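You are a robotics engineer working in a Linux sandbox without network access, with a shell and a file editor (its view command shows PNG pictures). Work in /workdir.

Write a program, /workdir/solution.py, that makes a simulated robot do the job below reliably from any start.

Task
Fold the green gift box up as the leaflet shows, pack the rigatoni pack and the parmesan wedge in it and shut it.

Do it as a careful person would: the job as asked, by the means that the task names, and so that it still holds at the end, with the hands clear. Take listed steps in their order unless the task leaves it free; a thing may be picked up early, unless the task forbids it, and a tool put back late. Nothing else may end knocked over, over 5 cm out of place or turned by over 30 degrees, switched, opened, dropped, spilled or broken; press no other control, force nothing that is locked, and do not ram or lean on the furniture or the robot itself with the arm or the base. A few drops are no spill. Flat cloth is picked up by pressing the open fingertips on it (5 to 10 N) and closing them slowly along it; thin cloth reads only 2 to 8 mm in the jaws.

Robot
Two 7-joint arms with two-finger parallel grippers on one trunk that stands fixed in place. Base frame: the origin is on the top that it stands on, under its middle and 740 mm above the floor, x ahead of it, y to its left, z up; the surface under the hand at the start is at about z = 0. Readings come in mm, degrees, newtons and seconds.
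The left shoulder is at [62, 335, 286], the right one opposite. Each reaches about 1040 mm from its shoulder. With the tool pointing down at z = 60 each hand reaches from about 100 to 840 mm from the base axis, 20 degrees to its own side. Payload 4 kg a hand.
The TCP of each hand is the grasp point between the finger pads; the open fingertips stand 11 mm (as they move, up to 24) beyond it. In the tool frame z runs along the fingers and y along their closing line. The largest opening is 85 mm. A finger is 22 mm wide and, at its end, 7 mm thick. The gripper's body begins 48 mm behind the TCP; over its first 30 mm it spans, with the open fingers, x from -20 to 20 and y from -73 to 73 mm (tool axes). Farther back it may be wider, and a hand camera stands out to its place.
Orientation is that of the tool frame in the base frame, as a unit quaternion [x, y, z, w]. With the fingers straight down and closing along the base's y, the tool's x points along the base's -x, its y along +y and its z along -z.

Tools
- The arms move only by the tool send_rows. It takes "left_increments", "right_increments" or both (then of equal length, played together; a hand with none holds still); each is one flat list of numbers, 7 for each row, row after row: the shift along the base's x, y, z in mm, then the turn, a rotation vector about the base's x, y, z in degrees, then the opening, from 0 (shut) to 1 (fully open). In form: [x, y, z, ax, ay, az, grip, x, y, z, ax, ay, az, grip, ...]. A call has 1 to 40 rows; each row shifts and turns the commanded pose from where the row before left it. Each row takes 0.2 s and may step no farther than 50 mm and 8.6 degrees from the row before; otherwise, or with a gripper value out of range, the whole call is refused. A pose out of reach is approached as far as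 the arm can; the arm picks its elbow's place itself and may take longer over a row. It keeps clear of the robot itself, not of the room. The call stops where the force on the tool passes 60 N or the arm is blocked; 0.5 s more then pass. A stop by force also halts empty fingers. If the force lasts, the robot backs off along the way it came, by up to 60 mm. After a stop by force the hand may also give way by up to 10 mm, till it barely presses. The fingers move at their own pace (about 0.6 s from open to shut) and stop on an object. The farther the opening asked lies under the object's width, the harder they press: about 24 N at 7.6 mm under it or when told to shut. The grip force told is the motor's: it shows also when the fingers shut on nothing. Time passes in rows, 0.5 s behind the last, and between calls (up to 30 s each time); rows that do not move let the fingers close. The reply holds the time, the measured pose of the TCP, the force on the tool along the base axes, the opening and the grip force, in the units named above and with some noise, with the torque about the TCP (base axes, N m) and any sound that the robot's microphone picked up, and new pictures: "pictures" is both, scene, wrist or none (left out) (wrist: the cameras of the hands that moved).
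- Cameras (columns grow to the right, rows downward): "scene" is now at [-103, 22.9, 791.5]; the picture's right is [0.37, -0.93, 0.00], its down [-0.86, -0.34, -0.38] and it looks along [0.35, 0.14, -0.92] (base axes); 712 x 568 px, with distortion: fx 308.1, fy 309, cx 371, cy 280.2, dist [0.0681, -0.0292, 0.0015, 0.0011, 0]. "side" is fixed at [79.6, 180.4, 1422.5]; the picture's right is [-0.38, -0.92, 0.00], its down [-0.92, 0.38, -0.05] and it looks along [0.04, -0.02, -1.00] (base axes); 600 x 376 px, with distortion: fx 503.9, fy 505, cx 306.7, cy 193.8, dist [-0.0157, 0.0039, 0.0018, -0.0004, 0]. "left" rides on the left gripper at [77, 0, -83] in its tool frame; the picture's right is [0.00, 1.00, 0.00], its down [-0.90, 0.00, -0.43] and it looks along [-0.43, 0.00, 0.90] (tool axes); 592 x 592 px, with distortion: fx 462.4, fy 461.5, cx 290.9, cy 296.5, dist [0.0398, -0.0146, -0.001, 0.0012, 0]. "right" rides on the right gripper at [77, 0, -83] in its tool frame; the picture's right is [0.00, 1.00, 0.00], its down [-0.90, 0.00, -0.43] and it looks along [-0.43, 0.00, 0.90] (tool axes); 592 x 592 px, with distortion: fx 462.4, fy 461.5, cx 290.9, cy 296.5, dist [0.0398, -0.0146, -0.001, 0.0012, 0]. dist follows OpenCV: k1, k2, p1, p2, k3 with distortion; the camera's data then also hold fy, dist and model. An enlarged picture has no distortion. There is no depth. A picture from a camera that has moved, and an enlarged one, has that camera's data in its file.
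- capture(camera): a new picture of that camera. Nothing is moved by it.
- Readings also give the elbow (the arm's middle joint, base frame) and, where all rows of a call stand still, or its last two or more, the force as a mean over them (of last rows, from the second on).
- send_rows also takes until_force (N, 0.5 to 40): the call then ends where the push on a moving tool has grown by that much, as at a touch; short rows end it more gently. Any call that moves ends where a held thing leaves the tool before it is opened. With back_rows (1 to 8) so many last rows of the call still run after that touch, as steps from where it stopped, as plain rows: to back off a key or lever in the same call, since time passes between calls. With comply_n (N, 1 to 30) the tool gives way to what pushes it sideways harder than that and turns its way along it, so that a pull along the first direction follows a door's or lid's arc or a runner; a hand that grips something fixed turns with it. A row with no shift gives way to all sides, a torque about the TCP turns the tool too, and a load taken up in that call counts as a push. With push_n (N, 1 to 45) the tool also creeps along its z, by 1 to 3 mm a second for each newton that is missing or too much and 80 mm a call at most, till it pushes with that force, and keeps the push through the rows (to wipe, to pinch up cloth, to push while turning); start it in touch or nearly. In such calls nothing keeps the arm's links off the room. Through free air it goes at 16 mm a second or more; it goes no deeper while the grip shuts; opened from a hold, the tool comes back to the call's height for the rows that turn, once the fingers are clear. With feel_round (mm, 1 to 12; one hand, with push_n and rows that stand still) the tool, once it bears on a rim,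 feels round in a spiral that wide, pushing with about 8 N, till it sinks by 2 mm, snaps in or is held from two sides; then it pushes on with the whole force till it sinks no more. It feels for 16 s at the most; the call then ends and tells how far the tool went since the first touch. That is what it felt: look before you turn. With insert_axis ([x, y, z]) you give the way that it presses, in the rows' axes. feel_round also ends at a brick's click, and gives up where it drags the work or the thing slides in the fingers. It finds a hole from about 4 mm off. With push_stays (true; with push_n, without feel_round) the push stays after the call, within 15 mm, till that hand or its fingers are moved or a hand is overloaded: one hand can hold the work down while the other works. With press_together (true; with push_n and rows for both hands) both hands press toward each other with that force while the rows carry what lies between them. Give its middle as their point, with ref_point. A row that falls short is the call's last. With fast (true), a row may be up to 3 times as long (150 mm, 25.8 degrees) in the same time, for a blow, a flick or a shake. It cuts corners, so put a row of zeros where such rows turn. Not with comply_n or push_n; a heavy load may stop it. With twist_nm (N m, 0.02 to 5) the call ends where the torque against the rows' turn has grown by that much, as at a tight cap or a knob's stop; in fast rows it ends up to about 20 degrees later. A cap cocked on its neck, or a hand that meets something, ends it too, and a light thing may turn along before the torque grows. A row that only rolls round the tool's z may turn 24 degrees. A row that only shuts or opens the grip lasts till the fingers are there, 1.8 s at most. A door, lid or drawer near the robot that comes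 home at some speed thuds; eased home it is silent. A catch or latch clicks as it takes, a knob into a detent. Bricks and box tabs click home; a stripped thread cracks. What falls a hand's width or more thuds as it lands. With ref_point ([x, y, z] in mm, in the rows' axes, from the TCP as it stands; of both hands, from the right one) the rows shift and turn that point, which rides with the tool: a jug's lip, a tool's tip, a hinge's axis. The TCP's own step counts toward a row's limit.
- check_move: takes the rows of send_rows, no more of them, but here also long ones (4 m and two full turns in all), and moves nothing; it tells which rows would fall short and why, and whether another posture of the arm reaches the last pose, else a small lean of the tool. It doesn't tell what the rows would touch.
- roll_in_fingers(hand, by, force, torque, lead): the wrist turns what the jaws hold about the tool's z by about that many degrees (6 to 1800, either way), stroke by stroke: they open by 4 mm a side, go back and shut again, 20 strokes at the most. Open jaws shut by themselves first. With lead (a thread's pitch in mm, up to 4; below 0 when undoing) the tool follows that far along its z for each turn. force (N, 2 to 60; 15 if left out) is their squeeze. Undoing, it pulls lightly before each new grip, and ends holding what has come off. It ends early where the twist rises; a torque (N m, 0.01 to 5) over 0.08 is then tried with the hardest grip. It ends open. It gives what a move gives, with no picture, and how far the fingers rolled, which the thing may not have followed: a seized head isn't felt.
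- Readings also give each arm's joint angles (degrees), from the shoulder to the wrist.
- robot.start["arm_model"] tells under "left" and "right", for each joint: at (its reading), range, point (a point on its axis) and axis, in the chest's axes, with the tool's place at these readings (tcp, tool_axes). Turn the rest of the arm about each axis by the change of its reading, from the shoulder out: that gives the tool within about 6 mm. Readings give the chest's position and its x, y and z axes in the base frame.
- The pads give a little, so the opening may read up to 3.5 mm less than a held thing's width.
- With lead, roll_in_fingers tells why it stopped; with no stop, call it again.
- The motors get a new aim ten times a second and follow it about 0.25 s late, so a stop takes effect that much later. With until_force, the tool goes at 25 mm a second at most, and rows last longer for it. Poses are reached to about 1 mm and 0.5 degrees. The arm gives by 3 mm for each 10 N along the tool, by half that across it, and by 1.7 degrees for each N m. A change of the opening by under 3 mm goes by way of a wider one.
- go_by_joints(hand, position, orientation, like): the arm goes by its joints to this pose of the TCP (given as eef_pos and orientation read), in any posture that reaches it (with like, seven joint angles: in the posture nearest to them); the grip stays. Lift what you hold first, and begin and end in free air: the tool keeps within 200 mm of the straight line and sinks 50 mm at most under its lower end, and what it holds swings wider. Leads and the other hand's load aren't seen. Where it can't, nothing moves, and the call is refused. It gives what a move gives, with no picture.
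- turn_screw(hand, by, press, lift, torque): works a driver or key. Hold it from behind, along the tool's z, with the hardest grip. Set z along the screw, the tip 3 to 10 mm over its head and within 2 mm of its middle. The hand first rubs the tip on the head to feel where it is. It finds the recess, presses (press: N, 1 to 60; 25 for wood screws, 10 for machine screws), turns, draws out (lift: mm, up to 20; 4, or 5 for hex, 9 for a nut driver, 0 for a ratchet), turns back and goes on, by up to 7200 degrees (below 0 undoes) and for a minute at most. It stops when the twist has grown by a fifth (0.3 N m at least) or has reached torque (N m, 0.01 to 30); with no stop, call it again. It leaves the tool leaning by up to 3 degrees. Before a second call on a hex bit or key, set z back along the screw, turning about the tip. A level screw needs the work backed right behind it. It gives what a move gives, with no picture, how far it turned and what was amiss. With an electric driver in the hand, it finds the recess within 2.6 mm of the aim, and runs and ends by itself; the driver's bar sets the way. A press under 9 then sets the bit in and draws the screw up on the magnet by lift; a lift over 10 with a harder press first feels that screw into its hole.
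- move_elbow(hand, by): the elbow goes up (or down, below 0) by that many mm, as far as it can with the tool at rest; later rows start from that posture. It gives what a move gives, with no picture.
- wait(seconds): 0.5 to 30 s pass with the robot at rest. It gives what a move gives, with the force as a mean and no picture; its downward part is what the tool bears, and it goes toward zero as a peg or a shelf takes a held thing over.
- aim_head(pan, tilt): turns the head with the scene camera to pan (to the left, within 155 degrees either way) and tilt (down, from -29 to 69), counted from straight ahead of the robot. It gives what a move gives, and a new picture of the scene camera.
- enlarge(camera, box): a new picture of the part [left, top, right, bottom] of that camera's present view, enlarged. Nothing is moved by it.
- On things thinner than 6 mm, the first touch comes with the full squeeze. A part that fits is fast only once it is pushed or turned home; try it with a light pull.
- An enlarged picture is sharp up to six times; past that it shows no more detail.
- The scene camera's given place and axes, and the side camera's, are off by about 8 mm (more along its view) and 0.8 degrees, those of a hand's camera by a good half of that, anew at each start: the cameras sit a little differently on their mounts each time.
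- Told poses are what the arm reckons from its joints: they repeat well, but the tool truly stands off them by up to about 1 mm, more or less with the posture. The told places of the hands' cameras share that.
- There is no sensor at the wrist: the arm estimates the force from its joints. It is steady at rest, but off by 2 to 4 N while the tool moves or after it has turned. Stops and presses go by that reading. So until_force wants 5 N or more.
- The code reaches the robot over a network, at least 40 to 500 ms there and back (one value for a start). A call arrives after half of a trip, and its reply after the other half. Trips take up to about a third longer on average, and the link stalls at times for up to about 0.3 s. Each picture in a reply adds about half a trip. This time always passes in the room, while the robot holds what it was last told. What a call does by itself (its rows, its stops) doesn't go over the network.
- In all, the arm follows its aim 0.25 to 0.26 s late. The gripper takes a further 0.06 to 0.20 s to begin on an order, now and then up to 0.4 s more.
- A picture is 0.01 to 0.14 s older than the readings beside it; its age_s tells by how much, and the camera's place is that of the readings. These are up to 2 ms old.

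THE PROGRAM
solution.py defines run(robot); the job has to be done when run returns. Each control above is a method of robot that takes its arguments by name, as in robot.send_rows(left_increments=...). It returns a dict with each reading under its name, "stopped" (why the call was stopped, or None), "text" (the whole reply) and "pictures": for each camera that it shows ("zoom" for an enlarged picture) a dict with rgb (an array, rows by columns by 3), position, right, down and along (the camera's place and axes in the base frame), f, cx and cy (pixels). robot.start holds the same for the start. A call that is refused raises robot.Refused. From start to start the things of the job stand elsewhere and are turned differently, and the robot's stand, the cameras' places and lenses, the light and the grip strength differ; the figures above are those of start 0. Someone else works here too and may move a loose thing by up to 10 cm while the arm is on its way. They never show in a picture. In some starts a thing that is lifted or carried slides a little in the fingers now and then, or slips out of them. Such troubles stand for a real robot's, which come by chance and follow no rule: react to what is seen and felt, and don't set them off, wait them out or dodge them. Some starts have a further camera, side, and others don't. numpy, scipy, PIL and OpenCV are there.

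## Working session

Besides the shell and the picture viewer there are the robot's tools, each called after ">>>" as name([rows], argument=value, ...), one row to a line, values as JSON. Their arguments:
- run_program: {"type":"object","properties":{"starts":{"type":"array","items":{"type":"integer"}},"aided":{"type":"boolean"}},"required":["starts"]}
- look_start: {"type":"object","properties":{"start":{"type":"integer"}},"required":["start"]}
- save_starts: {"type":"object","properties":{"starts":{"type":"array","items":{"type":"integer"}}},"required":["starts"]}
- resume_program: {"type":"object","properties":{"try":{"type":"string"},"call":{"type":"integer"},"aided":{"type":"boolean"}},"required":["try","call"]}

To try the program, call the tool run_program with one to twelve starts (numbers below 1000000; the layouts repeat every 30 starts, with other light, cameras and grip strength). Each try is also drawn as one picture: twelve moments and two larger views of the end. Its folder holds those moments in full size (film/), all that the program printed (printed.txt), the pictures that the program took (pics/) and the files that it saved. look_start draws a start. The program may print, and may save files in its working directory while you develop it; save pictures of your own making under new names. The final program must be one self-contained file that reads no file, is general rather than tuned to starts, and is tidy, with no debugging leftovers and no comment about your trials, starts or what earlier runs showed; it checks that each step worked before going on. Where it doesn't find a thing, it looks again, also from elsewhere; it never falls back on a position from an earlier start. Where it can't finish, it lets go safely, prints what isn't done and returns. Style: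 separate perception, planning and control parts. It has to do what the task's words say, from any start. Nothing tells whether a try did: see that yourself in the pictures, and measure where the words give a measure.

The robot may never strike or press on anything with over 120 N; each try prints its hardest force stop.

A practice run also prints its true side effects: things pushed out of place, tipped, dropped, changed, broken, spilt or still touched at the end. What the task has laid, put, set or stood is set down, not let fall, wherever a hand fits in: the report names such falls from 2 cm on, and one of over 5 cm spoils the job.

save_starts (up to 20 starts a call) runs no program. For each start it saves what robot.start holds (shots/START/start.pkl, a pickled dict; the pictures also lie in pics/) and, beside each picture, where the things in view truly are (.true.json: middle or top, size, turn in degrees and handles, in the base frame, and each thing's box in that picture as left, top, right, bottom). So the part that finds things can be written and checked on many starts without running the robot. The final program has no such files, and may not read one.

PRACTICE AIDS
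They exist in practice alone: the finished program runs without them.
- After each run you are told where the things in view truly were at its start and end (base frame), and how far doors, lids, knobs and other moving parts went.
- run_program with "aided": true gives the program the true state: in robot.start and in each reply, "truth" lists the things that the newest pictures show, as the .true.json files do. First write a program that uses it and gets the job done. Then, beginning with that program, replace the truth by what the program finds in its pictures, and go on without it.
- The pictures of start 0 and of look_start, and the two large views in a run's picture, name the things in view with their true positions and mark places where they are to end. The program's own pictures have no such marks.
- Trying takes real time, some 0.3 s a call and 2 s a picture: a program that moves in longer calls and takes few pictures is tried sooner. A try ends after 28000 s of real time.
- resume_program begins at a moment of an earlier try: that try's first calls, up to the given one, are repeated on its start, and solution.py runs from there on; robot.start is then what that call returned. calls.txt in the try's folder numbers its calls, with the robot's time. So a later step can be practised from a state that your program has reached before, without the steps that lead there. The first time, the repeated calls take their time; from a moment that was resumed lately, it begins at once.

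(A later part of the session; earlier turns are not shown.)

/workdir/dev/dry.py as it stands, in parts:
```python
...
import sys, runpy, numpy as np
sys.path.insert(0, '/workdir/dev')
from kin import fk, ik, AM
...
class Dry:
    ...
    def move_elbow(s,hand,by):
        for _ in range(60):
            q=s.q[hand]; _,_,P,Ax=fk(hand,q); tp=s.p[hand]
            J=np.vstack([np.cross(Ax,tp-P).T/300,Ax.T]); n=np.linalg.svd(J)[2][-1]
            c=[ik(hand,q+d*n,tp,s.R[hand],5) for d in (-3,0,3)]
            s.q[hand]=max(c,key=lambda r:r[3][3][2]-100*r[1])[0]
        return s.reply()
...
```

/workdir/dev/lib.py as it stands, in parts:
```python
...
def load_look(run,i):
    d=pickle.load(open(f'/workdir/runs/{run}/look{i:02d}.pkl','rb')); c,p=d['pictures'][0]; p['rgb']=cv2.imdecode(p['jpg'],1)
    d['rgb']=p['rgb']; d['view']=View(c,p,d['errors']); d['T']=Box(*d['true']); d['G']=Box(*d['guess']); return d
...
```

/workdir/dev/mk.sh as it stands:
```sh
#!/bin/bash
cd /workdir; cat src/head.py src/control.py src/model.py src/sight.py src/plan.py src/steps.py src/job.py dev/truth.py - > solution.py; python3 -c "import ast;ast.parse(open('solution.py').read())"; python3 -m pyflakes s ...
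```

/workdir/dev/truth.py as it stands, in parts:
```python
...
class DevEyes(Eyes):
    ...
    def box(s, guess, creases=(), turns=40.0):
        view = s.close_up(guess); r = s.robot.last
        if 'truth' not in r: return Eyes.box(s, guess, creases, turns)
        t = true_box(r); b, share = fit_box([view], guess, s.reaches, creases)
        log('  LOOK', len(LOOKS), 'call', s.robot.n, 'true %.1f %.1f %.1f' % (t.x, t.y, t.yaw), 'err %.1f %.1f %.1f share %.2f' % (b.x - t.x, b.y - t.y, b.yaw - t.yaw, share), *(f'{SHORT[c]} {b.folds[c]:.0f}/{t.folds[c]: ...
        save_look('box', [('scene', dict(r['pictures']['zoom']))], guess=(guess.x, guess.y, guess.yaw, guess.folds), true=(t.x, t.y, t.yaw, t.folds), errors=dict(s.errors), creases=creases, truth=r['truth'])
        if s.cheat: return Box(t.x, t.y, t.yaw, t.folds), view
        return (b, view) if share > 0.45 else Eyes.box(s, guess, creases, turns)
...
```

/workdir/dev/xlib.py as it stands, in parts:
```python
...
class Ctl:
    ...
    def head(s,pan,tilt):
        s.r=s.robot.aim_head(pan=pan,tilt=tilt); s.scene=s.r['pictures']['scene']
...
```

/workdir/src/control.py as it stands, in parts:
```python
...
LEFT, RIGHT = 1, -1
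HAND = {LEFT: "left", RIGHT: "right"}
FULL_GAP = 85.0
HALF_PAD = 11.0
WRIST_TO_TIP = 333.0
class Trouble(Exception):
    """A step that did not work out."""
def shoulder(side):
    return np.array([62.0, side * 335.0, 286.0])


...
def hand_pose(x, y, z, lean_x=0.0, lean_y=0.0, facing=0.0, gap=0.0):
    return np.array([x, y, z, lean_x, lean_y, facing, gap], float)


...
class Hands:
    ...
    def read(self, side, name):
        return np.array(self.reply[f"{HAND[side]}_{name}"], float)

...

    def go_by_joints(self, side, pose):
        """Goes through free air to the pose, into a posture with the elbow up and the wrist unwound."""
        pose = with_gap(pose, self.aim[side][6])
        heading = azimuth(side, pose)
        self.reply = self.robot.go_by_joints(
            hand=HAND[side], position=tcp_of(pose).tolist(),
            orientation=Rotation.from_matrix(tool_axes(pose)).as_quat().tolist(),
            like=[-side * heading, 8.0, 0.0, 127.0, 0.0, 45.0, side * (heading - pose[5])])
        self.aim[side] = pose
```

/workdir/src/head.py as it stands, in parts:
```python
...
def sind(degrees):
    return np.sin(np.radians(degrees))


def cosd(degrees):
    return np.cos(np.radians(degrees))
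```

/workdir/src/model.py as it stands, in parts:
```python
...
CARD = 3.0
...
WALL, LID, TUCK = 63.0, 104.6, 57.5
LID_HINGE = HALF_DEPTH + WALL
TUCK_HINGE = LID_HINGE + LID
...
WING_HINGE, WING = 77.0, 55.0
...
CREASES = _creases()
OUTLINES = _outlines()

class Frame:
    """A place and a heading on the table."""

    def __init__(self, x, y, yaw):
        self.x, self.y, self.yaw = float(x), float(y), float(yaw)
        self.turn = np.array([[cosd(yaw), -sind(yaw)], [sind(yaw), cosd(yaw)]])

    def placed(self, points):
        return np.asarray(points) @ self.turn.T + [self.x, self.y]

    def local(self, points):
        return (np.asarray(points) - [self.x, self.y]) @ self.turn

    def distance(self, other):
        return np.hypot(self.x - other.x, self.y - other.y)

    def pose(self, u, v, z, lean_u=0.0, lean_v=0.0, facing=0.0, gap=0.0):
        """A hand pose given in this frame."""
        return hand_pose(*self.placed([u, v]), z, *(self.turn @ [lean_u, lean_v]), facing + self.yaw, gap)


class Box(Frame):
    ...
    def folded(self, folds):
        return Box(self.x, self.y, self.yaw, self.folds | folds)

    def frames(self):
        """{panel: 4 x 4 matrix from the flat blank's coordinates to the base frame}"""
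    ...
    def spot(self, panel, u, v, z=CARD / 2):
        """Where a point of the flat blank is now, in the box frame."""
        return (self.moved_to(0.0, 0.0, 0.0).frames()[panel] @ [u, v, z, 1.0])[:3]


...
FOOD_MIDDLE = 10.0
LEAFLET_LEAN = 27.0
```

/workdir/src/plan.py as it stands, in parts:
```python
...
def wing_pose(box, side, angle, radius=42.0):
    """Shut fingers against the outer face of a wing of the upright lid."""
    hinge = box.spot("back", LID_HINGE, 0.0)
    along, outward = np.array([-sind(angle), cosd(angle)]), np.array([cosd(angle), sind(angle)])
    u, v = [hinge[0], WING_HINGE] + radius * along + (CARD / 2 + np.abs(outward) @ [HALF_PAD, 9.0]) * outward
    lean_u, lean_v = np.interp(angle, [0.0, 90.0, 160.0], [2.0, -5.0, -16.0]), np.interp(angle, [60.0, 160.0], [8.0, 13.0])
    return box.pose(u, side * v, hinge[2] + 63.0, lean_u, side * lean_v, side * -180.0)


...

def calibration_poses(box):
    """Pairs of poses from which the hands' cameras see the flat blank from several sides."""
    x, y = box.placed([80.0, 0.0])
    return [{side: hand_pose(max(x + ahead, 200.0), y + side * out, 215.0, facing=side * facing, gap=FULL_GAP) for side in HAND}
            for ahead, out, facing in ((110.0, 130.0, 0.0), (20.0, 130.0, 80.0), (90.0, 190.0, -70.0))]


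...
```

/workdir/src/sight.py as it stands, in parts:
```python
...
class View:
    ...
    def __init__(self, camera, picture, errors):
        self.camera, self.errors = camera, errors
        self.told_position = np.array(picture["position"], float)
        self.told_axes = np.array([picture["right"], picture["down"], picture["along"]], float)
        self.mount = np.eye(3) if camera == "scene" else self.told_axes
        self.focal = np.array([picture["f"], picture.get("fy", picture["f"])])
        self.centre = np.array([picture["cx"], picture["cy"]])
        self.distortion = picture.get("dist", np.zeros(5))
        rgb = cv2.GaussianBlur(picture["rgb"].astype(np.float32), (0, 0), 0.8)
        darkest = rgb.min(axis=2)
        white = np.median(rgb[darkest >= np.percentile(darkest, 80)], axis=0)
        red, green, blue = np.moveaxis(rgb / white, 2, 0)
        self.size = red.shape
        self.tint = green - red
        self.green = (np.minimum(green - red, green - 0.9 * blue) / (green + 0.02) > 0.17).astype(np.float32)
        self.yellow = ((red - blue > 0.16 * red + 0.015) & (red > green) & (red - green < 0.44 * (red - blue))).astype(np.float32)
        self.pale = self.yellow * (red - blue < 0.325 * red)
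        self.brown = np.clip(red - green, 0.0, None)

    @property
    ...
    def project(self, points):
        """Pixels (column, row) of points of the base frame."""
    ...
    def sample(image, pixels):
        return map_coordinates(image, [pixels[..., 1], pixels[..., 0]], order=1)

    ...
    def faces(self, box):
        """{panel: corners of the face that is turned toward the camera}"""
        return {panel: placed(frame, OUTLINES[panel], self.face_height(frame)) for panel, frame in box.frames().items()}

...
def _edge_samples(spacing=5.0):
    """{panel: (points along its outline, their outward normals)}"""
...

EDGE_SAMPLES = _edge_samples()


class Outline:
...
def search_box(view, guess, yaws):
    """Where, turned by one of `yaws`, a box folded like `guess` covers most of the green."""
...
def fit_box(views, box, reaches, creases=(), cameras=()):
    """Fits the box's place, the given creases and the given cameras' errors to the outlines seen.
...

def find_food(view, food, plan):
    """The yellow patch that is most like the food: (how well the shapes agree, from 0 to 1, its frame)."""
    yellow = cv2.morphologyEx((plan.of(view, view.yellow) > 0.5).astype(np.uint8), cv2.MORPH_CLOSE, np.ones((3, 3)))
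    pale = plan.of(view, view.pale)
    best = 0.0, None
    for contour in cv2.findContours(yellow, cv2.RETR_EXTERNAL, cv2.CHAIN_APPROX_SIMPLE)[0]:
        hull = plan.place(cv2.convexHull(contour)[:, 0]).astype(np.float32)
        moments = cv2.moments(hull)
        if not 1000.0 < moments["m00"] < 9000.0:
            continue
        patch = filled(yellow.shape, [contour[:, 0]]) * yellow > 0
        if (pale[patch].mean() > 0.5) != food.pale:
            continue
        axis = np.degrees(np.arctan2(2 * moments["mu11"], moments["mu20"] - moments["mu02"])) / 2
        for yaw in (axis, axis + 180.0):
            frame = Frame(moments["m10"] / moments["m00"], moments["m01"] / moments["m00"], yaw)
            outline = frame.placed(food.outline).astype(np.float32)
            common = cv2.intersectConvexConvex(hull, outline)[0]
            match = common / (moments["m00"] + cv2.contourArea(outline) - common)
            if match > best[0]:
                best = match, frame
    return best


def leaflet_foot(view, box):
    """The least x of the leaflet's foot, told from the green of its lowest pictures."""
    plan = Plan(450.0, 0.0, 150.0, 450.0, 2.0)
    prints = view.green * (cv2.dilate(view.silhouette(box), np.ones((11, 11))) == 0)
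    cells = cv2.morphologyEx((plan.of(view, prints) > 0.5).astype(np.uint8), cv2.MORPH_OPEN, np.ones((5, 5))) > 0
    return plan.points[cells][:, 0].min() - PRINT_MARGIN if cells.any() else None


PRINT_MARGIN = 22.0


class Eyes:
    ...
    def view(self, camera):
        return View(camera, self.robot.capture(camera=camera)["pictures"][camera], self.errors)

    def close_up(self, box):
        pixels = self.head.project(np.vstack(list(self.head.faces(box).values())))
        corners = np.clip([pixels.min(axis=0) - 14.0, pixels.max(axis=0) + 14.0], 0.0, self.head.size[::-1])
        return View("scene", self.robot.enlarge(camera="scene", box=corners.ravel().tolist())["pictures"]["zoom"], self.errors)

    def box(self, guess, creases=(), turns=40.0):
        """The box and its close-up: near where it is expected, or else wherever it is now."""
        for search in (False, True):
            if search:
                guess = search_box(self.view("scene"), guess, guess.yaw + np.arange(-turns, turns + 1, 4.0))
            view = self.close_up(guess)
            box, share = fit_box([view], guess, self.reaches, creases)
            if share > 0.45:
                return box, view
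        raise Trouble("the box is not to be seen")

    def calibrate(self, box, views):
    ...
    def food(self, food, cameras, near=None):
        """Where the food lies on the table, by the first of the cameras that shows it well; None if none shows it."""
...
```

```bash
cd /workdir
cat > /tmp/rim.py <<'E'
import sys; sys.path.insert(0,'/workdir/dev')
from lib import *
def cut_samples(panel):
    pts,nrm=EDGE_SAMPLES[panel]
    probe=pts+1.0*nrm
    keep=np.array([all(cv2.pointPolygonTest(o.astype(np.float32),(float(a),float(b)),False)<0 for n,o in OUTLINES.items() if n!=panel and (CREASES.get(n,('',))[0]==panel or CREASES[panel][0]==n)) for a,b in probe])
    return pts[keep]
def scan(view,box,panel,angles):
    pts=cut_samples(panel); sc=[]
    img=cv2.dilate(np.minimum(view.brown,0.06)*(1-view.yellow*0),np.ones((3,3)))/0.06
    for a in angles:
        px=view.project(placed(box.folded({panel:a}).frames()[panel],pts,CARD/2))
        sc.append(view.sample(img,px).mean())
    sc=np.array(sc); return sc
for run in ('050_start14','050_start8'):
  for i in range(4,28):
    if not os.path.exists(f'/workdir/runs/{run}/look{i:02d}.pkl'): continue
    d=load_look(run,i); v=d['view']
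    g=d['T']; b,share=fit_box([v],g,(12,6,3,2.5),('back','lid','tuck'))
    o=f'{run[-2:]} {i} B {b.folds["back"]:.0f}/{g.folds["back"]:.0f} L {b.folds["lid"]:.0f}/{g.folds["lid"]:.0f} '
    for p in ('front','left front ear','right front ear','left back ear','right back ear','left wing','right wing','tuck'):
        A=np.arange(-30,125,2.); s=scan(v,b,p,A); k=s.argmax(); far=s[np.abs(A-A[k])>20].max()
        o+=f'| {A[k]:.0f}/{g.folds[p]:.0f} {s[k]*100:.0f},{far*100:.0f} '
    print(o)
E
python3 /tmp/rim.py
```

```text
14 4 B 86/85 L -20/-18 | -30/0 5,5 | -20/0 2,0 | -10/0 0,0 | -14/-13 23,0 | -16/-13 23,0 | -2/0 14,5 | 68/0 8,6 | 4/7 31,1 
14 5 B 84/84 L -20/-19 | 88/88 80,0 | -14/-29 33,8 | -12/-14 9,4 | -14/-13 24,0 | -16/-13 23,0 | -2/0 15,4 | 52/0 8,4 | 4/7 27,2 
14 6 B 84/83 L -20/-19 | 88/88 81,6 | -12/-14 36,9 | 94/-14 4,4 | -16/-13 25,2 | 90/-13 4,4 | -2/0 17,7 | -30/0 0,0 | 4/7 32,7 
14 7 B 79/78 L -20/-19 | 82/81 85,0 | 86/87 90,5 | -12/-14 12,4 | 88/88 52,11 | -16/-13 17,0 | -4/0 6,2 | 56/0 2,0 | 0/7 18,13 
14 8 B 78/78 L -21/-20 | 88/81 82,2 | 86/87 43,7 | 12/-14 9,8 | 88/88 42,7 | -16/-13 19,0 | -12/0 2,0 | 62/0 1,1 | 0/7 14,13 
14 9 B 78/78 L -21/-20 | 88/88 79,12 | -28/87 16,7 | -12/-14 14,4 | 72/88 7,6 | -16/-13 21,2 | -18/0 0,0 | -24/0 2,1 | 0/7 18,16 
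14 10 B 86/85 L -21/-20 | 88/88 80,2 | 86/87 47,7 | 86/87 41,4 | 88/88 40,10 | 78/91 59,12 | -8/0 6,4 | 70/-1 4,1 | 2/7 23,0 
14 11 B 86/85 L -20/-20 | 88/88 73,16 | 86/87 41,16 | 86/87 46,7 | 80/88 4,1 | 78/79 59,16 | -4/0 1,1 | 70/-1 5,4 | -2/7 26,2 
14 12 B 83/83 L -21/-20 | 88/88 88,5 | 84/87 49,11 | 74/90 14,6 | 86/88 47,9 | 78/90 5,4 | -6/0 10,5 | -14/-1 4,2 | 2/7 30,3 
14 13 B 83/83 L -22/-21 | 90/90 83,1 | 86/87 81,4 | 56/90 16,7 | 86/88 59,13 | 82/90 4,3 | -4/0 8,2 | -4/-1 4,2 | 4/7 30,2 
14 14 B 84/83 L -23/-21 | 90/90 79,2 | 86/87 82,8 | 54/90 15,9 | 86/88 61,14 | 54/90 0,0 | -2/0 12,3 | 108/-1 1,0 | 4/7 36,7 
14 15 B 84/83 L -22/-21 | 90/90 84,1 | 72/90 13,9 | 54/90 15,8 | 70/90 4,3 | 82/90 3,3 | -4/0 12,3 | -6/-1 6,2 | 4/7 31,5 
14 16 B 84/83 L -22/-21 | 90/90 85,2 | 60/90 16,11 | 62/90 14,8 | 70/90 3,3 | 76/90 3,3 | -4/0 10,3 | -6/-1 8,6 | 4/7 27,3 
14 17 B 83/83 L -22/-21 | 90/90 83,2 | 62/90 19,18 | 62/90 15,9 | 70/90 7,4 | 78/90 3,2 | -4/0 11,4 | -6/-1 10,6 | 4/7 29,5 
14 18 B 84/83 L -22/-21 | 90/90 87,56 | 60/90 15,11 | 62/90 15,8 | 70/90 5,4 | 78/90 3,2 | -4/0 10,4 | -6/-1 7,4 | 4/7 28,4 
14 19 B 83/83 L -22/-21 | 90/90 87,57 | 62/90 14,8 | 62/90 15,10 | 82/90 4,3 | 78/90 3,2 | -4/0 8,2 | -6/-1 7,2 | 4/7 27,2 
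14 20 B 84/83 L -22/-21 | 90/90 88,45 | 62/90 15,10 | 62/90 15,8 | 72/90 5,4 | 76/90 3,2 | -4/0 8,3 | -6/-1 8,4 | 4/7 25,3 
14 21 B 90/90 L -12/-12 | 90/90 90,45 | 60/90 17,13 | 64/90 16,10 | 124/90 10,4 | 44/90 1,1 | 0/0 38,10 | -2/-1 40,12 | 10/12 46,8 
14 22 B 91/91 L -19/-15 | 90/90 87,42 | 60/90 14,9 | 62/90 15,8 | 124/90 10,1 | -30/90 5,4 | -2/0 28,8 | 86/87 76,9 | 12/15 63,6 
14 23 B 92/91 L -8/-7 | 90/90 89,43 | 62/90 14,11 | 62/90 15,8 | 122/90 15,2 | 76/90 8,7 | 0/0 43,8 | 86/87 65,8 | 4/6 49,5 
14 24 B 98/91 L -17/-7 | 90/90 88,39 | 58/90 15,13 | 62/90 15,9 | 124/90 21,3 | -28/90 6,1 | 92/90 52,8 | 86/87 39,10 | -28/8 59,17 
14 25 B 97/91 L -17/-7 | 90/90 88,37 | 64/90 16,12 | 64/90 15,8 | 124/90 21,2 | -22/90 2,1 | 92/90 53,5 | 86/87 40,9 | -26/8 60,17 
14 26 B 98/91 L -25/-16 | 90/90 88,40 | -28/90 18,16 | 64/90 17,13 | 124/90 24,1 | -22/90 7,4 | 90/90 37,5 | 86/87 63,19 | 2/8 63,3 
14 27 B 99/90 L -22/-20 | 90/90 89,41 | -30/90 19,17 | 64/90 17,14 | 124/91 26,1 | -22/90 9,4 | 86/90 26,9 | 86/87 40,15 | 26/52 67,16 
t8 4 B -1/-0 L 3/1 | -4/0 2,1 | 82/0 0,0 | -30/0 0,0 | 28/0 1,1 | 70/0 2,1 | 68/1 2,1 | 44/0 2,1 | -26/88 28,26 
t8 5 B 86/85 L -19/-17 | -20/0 9,1 | -30/0 4,1 | -28/0 1,0 | -14/-12 29,1 | -16/-12 27,1 | 0/1 19,8 | -4/0 12,8 | 4/7 48,1 
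t8 6 B 84/84 L -18/-17 | 90/150 79,4 | 14/-42 8,7 | 44/-21 3,3 | -14/-12 29,1 | -14/-12 26,1 | -2/1 18,7 | -4/0 12,8 | 4/7 40,1 
t8 7 B 82/82 L -18/-17 | 90/150 85,7 | 28/-42 8,8 | 50/-21 4,4 | -14/-12 28,1 | -14/-12 27,1 | -2/0 16,6 | 50/0 10,10 | 4/7 37,2 
t8 8 B 82/82 L -19/-17 | 90/90 80,4 | -20/-21 37,9 | 124/-21 4,3 | -16/-12 28,1 | 112/-12 2,1 | -2/0 18,7 | -6/0 1,0 | 4/7 37,2 
t8 9 B 78/78 L -19/-18 | 82/82 93,8 | 86/87 87,7 | -16/-21 14,5 | 86/87 54,10 | -14/-12 20,0 | -4/0 10,5 | 48/0 5,5 | 2/7 32,1 
t8 10 B 78/78 L -19/-18 | 90/82 86,9 | 86/87 44,10 | 112/-21 8,8 | 86/87 45,8 | -14/-12 20,1 | -8/0 5,3 | -24/0 3,3 | 2/7 31,11 
t8 11 B 77/77 L -19/-18 | 90/90 80,11 | 86/87 13,11 | -20/-21 14,4 | 72/87 3,2 | -14/-12 22,0 | -18/0 0,0 | -6/0 4,3 | 2/7 29,10 
t8 12 B 85/85 L -19/-18 | 90/90 86,12 | 84/87 48,9 | 86/86 53,5 | 86/87 37,10 | 86/90 58,12 | -2/0 13,5 | -2/0 15,6 | 4/7 49,8 
t8 13 B 83/85 L -19/-18 | 90/90 85,10 | 84/87 45,8 | 86/86 42,5 | 86/87 38,6 | 86/90 59,13 | -2/0 4,2 | -4/0 9,4 | 2/7 41,8 
t8 14 B 82/82 L -18/-18 | 90/90 74,12 | 86/87 40,7 | 86/86 43,5 | 80/87 2,1 | 86/88 64,14 | -30/0 0,0 | -2/0 9,4 | 2/7 44,8 
```

```bash
cd /workdir; cp -r src /tmp/src_ctx6; python3 - <<'E'
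import re
def sub(path, old, new, count=1):
    s=open(path).read(); assert s.count(old)>=1,(path,old[:60]); assert count!=1 or s.count(old)==1,(path,'many',old[:60]); open(path,'w').write(s.replace(old,new))
# ---- sight
sub('src/sight.py','''        self.brown = np.clip(red - green, 0.0, None)
''','''        self.brown = cv2.dilate(np.clip((red - green) / 0.06, 0.0, 1.0), np.ones((3, 3)))
''')
sub('src/sight.py','''EDGE_SAMPLES = _edge_samples()

''','''def _cut_samples():
    """{panel: points along those of its edges that are cut, not creased}"""
    samples = {}
    for panel, (parent, _, _) in CREASES.items():
        points, normals = EDGE_SAMPLES[panel]
        neighbours = [OUTLINES[name].astype(np.float32) for name in (parent, *children(panel))]
        samples[panel] = points[[all(cv2.pointPolygonTest(outline, tuple(probe), False) < 0 for outline in neighbours)
                                 for probe in points + normals]]
    return samples


EDGE_SAMPLES = _edge_samples()
CUT_SAMPLES = _cut_samples()

''')
sub('src/sight.py','''def find_food(view, food, plan):''','''def scan_rims(view, box, ranges):
    """The card's cut edges are brown. Tries all folds in `ranges` {crease: angles} and returns the box whose
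    edges lie best on brown, and the share of them that does."""
    panels = set(ranges).union(*(children(crease) for crease in ranges if crease == "lid"))

    def share(candidate):
        frames = candidate.frames()
        points = np.vstack([placed(frames[panel], CUT_SAMPLES[panel], CARD / 2) for panel in panels])
        return view.sample(view.brown, view.project(points)).mean()

    best = max((box.folded(dict(zip(ranges, angles))) for angles in product(*ranges.values())), key=share)
    return best, share(best)


def food_in_box(view, food, box):
    """Whether a good patch of the food's colour shows between the walls."""
    u, v = np.meshgrid(np.arange(-40.0, 46.0), np.arange(-72.0, 73.0))
    points = np.dstack([box.placed(np.dstack([u, v])), np.full(u.shape, food.packed_height + FOOD_MIDDLE)])
    colour = view.pale if food.pale else view.yellow - view.pale
    return view.sample(colour, view.project(points)).sum() > 1200.0


def find_food(view, food, plan):''')
sub('src/sight.py','''    return plan.points[cells][:, 0].min() - PRINT_MARGIN if cells.any() else None


PRINT_MARGIN = 22.0
''','''    return plan.points[cells][:, 0].min() - LEAFLET_MARGIN if cells.any() else None
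''')
sub('src/model.py','''LEAFLET_LEAN = 27.0
''','''
# The leaflet stands behind the work and leans back; its lowest pictures seem to lie so far behind its foot.
LEAFLET_LEAN, LEAFLET_MARGIN = 27.0, 22.0
''')
sub('src/model.py','''class Frame:''','''def children(panel):
    return [name for name, (parent, _, _) in CREASES.items() if parent == panel]


def both(panel, angle):
    return {f"{name} {panel}": angle for name in HAND.values()}


class Frame:''')
sub('src/sight.py','''    def close_up(self, box):
        pixels = self.head.project(np.vstack(list(self.head.faces(box).values())))
''','''    def close_up(self, *boxes):
        pixels = self.head.project(np.vstack([face for box in boxes for face in self.head.faces(box).values()]))
''')
sub('src/sight.py','''    def box(self, guess, creases=(), turns=40.0):
        """The box and its close-up: near where it is expected, or else wherever it is now."""
        for search in (False, True):
            if search:
                guess = search_box(self.view("scene"), guess, guess.yaw + np.arange(-turns, turns + 1, 4.0))
            view = self.close_up(guess)
            box, share = fit_box([view], guess, self.reaches, creases)
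            if share > 0.45:
                return box, view
        raise Trouble("the box is not to be seen")
''','''    def box(self, guesses, creases=()):
        """The box that fits best, from these guesses on, and its close-up: where it is expected, or else wherever it is now."""
        for search in (False, True):
            if search:
                whole = self.view("scene")
                guesses = [search_box(whole, guess, guess.yaw + np.arange(-44.0, 45.0, 4.0)) for guess in guesses]
            view = self.close_up(*guesses)
            box, share = max((fit_box([view], guess, self.reaches, creases) for guess in guesses), key=lambda fit: fit[1])
            if share > 0.45:
                return box, view
        raise Trouble("the box is not to be seen")
''')
# ---- control
sub('src/control.py','''    def go_by_joints(self, side, pose):''','''    def raise_elbow(self, side):
        self.reply = self.robot.move_elbow(hand=HAND[side], by=200.0)

    def go_by_joints(self, side, pose):''')
# ---- plan
sub('src/plan.py','''    """Shut fingers against the outer face of a wing of the upright lid."""
    hinge = box.spot("back", LID_HINGE, 0.0)
    along, outward = np.array([-sind(angle), cosd(angle)]), np.array([cosd(angle), sind(angle)])
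    u, v = [hinge[0], WING_HINGE] + radius * along + (CARD / 2 + np.abs(outward) @ [HALF_PAD, 9.0]) * outward
    lean_u, lean_v = np.interp(angle, [0.0, 90.0, 160.0], [2.0, -5.0, -16.0]), np.interp(angle, [60.0, 160.0], [8.0, 13.0])
    return box.pose(u, side * v, hinge[2] + 63.0, lean_u, side * lean_v, side * -180.0)
''','''    """Shut fingers against the outer face of a wing of the raised lid."""
    along, outward = np.array([sind(angle), cosd(angle)]), np.array([-cosd(angle), sind(angle)])
    inward, v = [CARD / 2, WING_HINGE] + radius * along + (CARD / 2 + np.abs(outward) @ [HALF_PAD, 9.0]) * outward
    u, _, z = box.spot("lid", LID_HINGE + 63.0, 0.0, inward)
    lean_u, lean_v = np.interp(angle, [0.0, 90.0, 160.0], [2.0, -5.0, -16.0]), np.interp(angle, [60.0, 160.0], [8.0, 13.0])
    recline = 90.0 - box.folds["back"] - box.folds["lid"]
    return box.pose(u, side * v, z, lean_u + recline, side * lean_v, side * -180.0)


def lid_held_at(box, pose):
    """The box with its lid as fingers at this pose hold it, just above the tuck flap's crease."""
    u, _, z = box.spot("back", LID_HINGE, 0.0)
    return box.folded({"lid": np.degrees(np.arctan2(pose[2] - z, box.local(pose[:2])[0] - u)) - box.folds["back"]})


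def tuck_end_hook(box, side, behind, above):
    """Open fingers astride the end of the tuck flap, the farther one so far behind and above it."""
    u, _, z = box.spot("tuck", TUCK_HINGE + TUCK, 0.0)
    return box.pose(u + behind - FULL_GAP / 2, side * 38.0, z + above, -4.0, side * 10.0, side * 90.0, FULL_GAP)
''')
sub('src/plan.py','''def calibration_poses(box):''','''def drag_poses(box, shift):
    """The nearer hand, and from where to where it rubs over the flat lid, which follows a good half of the way."""
    middle = box.placed([165.0, 0.0])
    side = LEFT if middle[1] > 0.0 else RIGHT
    start = middle - 0.35 * shift
    end = start + shift * (1.7 + 7.0 / np.linalg.norm(shift))
    near = min((start - shoulder(side)[:2], end - shoulder(side)[:2]), key=np.linalg.norm)
    heading = np.degrees(np.arctan2(near[1], near[0]))
    lean = np.degrees(np.arcsin(max(0.0, 268.0 - np.linalg.norm(near)) / WRIST_TO_TIP))
    return side, *(hand_pose(*point, HALF_PAD * sind(lean) - 3.5, lean * cosd(heading), lean * sind(heading), heading, 50.0)
                   for point in (start, end))


def calibration_poses(box):''')
E
sed -n 1,200p src/steps.py | grep -n "def " 
```

```text
4:def stand_by(hands, facings):
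12:def stand_aside(hands, sides=(LEFT, RIGHT)):
20:def let_go(hands):
30:def come_over(hands, side, pose):
37:def grip_food(hands, side, food, pose):
45:def set_down(hands, side, pose, gap):
51:def carry_food(hands, side, food, path):
59:def lower_into_box(hands, side, food, box):
75:def drag_blank(hands, box, shift):
87:def press_down(hands, side, pose, via=(), depth=4.0):
93:def hold_down(hands, side, pose, depth):
98:def pushed_out(hands, side, box, flap):
104:def feel_edge(hands, side, box, flap, length):
115:def lift_edge(hands, side, box, flap, length, angle, squeezes):
132:def raise_flap(hands, side, box, flap, length):
145:def stand_up_tuck(hands, box, side):
167:def fold_back(hands, box, side):
194:def carry_by_lid(hands, goal, side):
```

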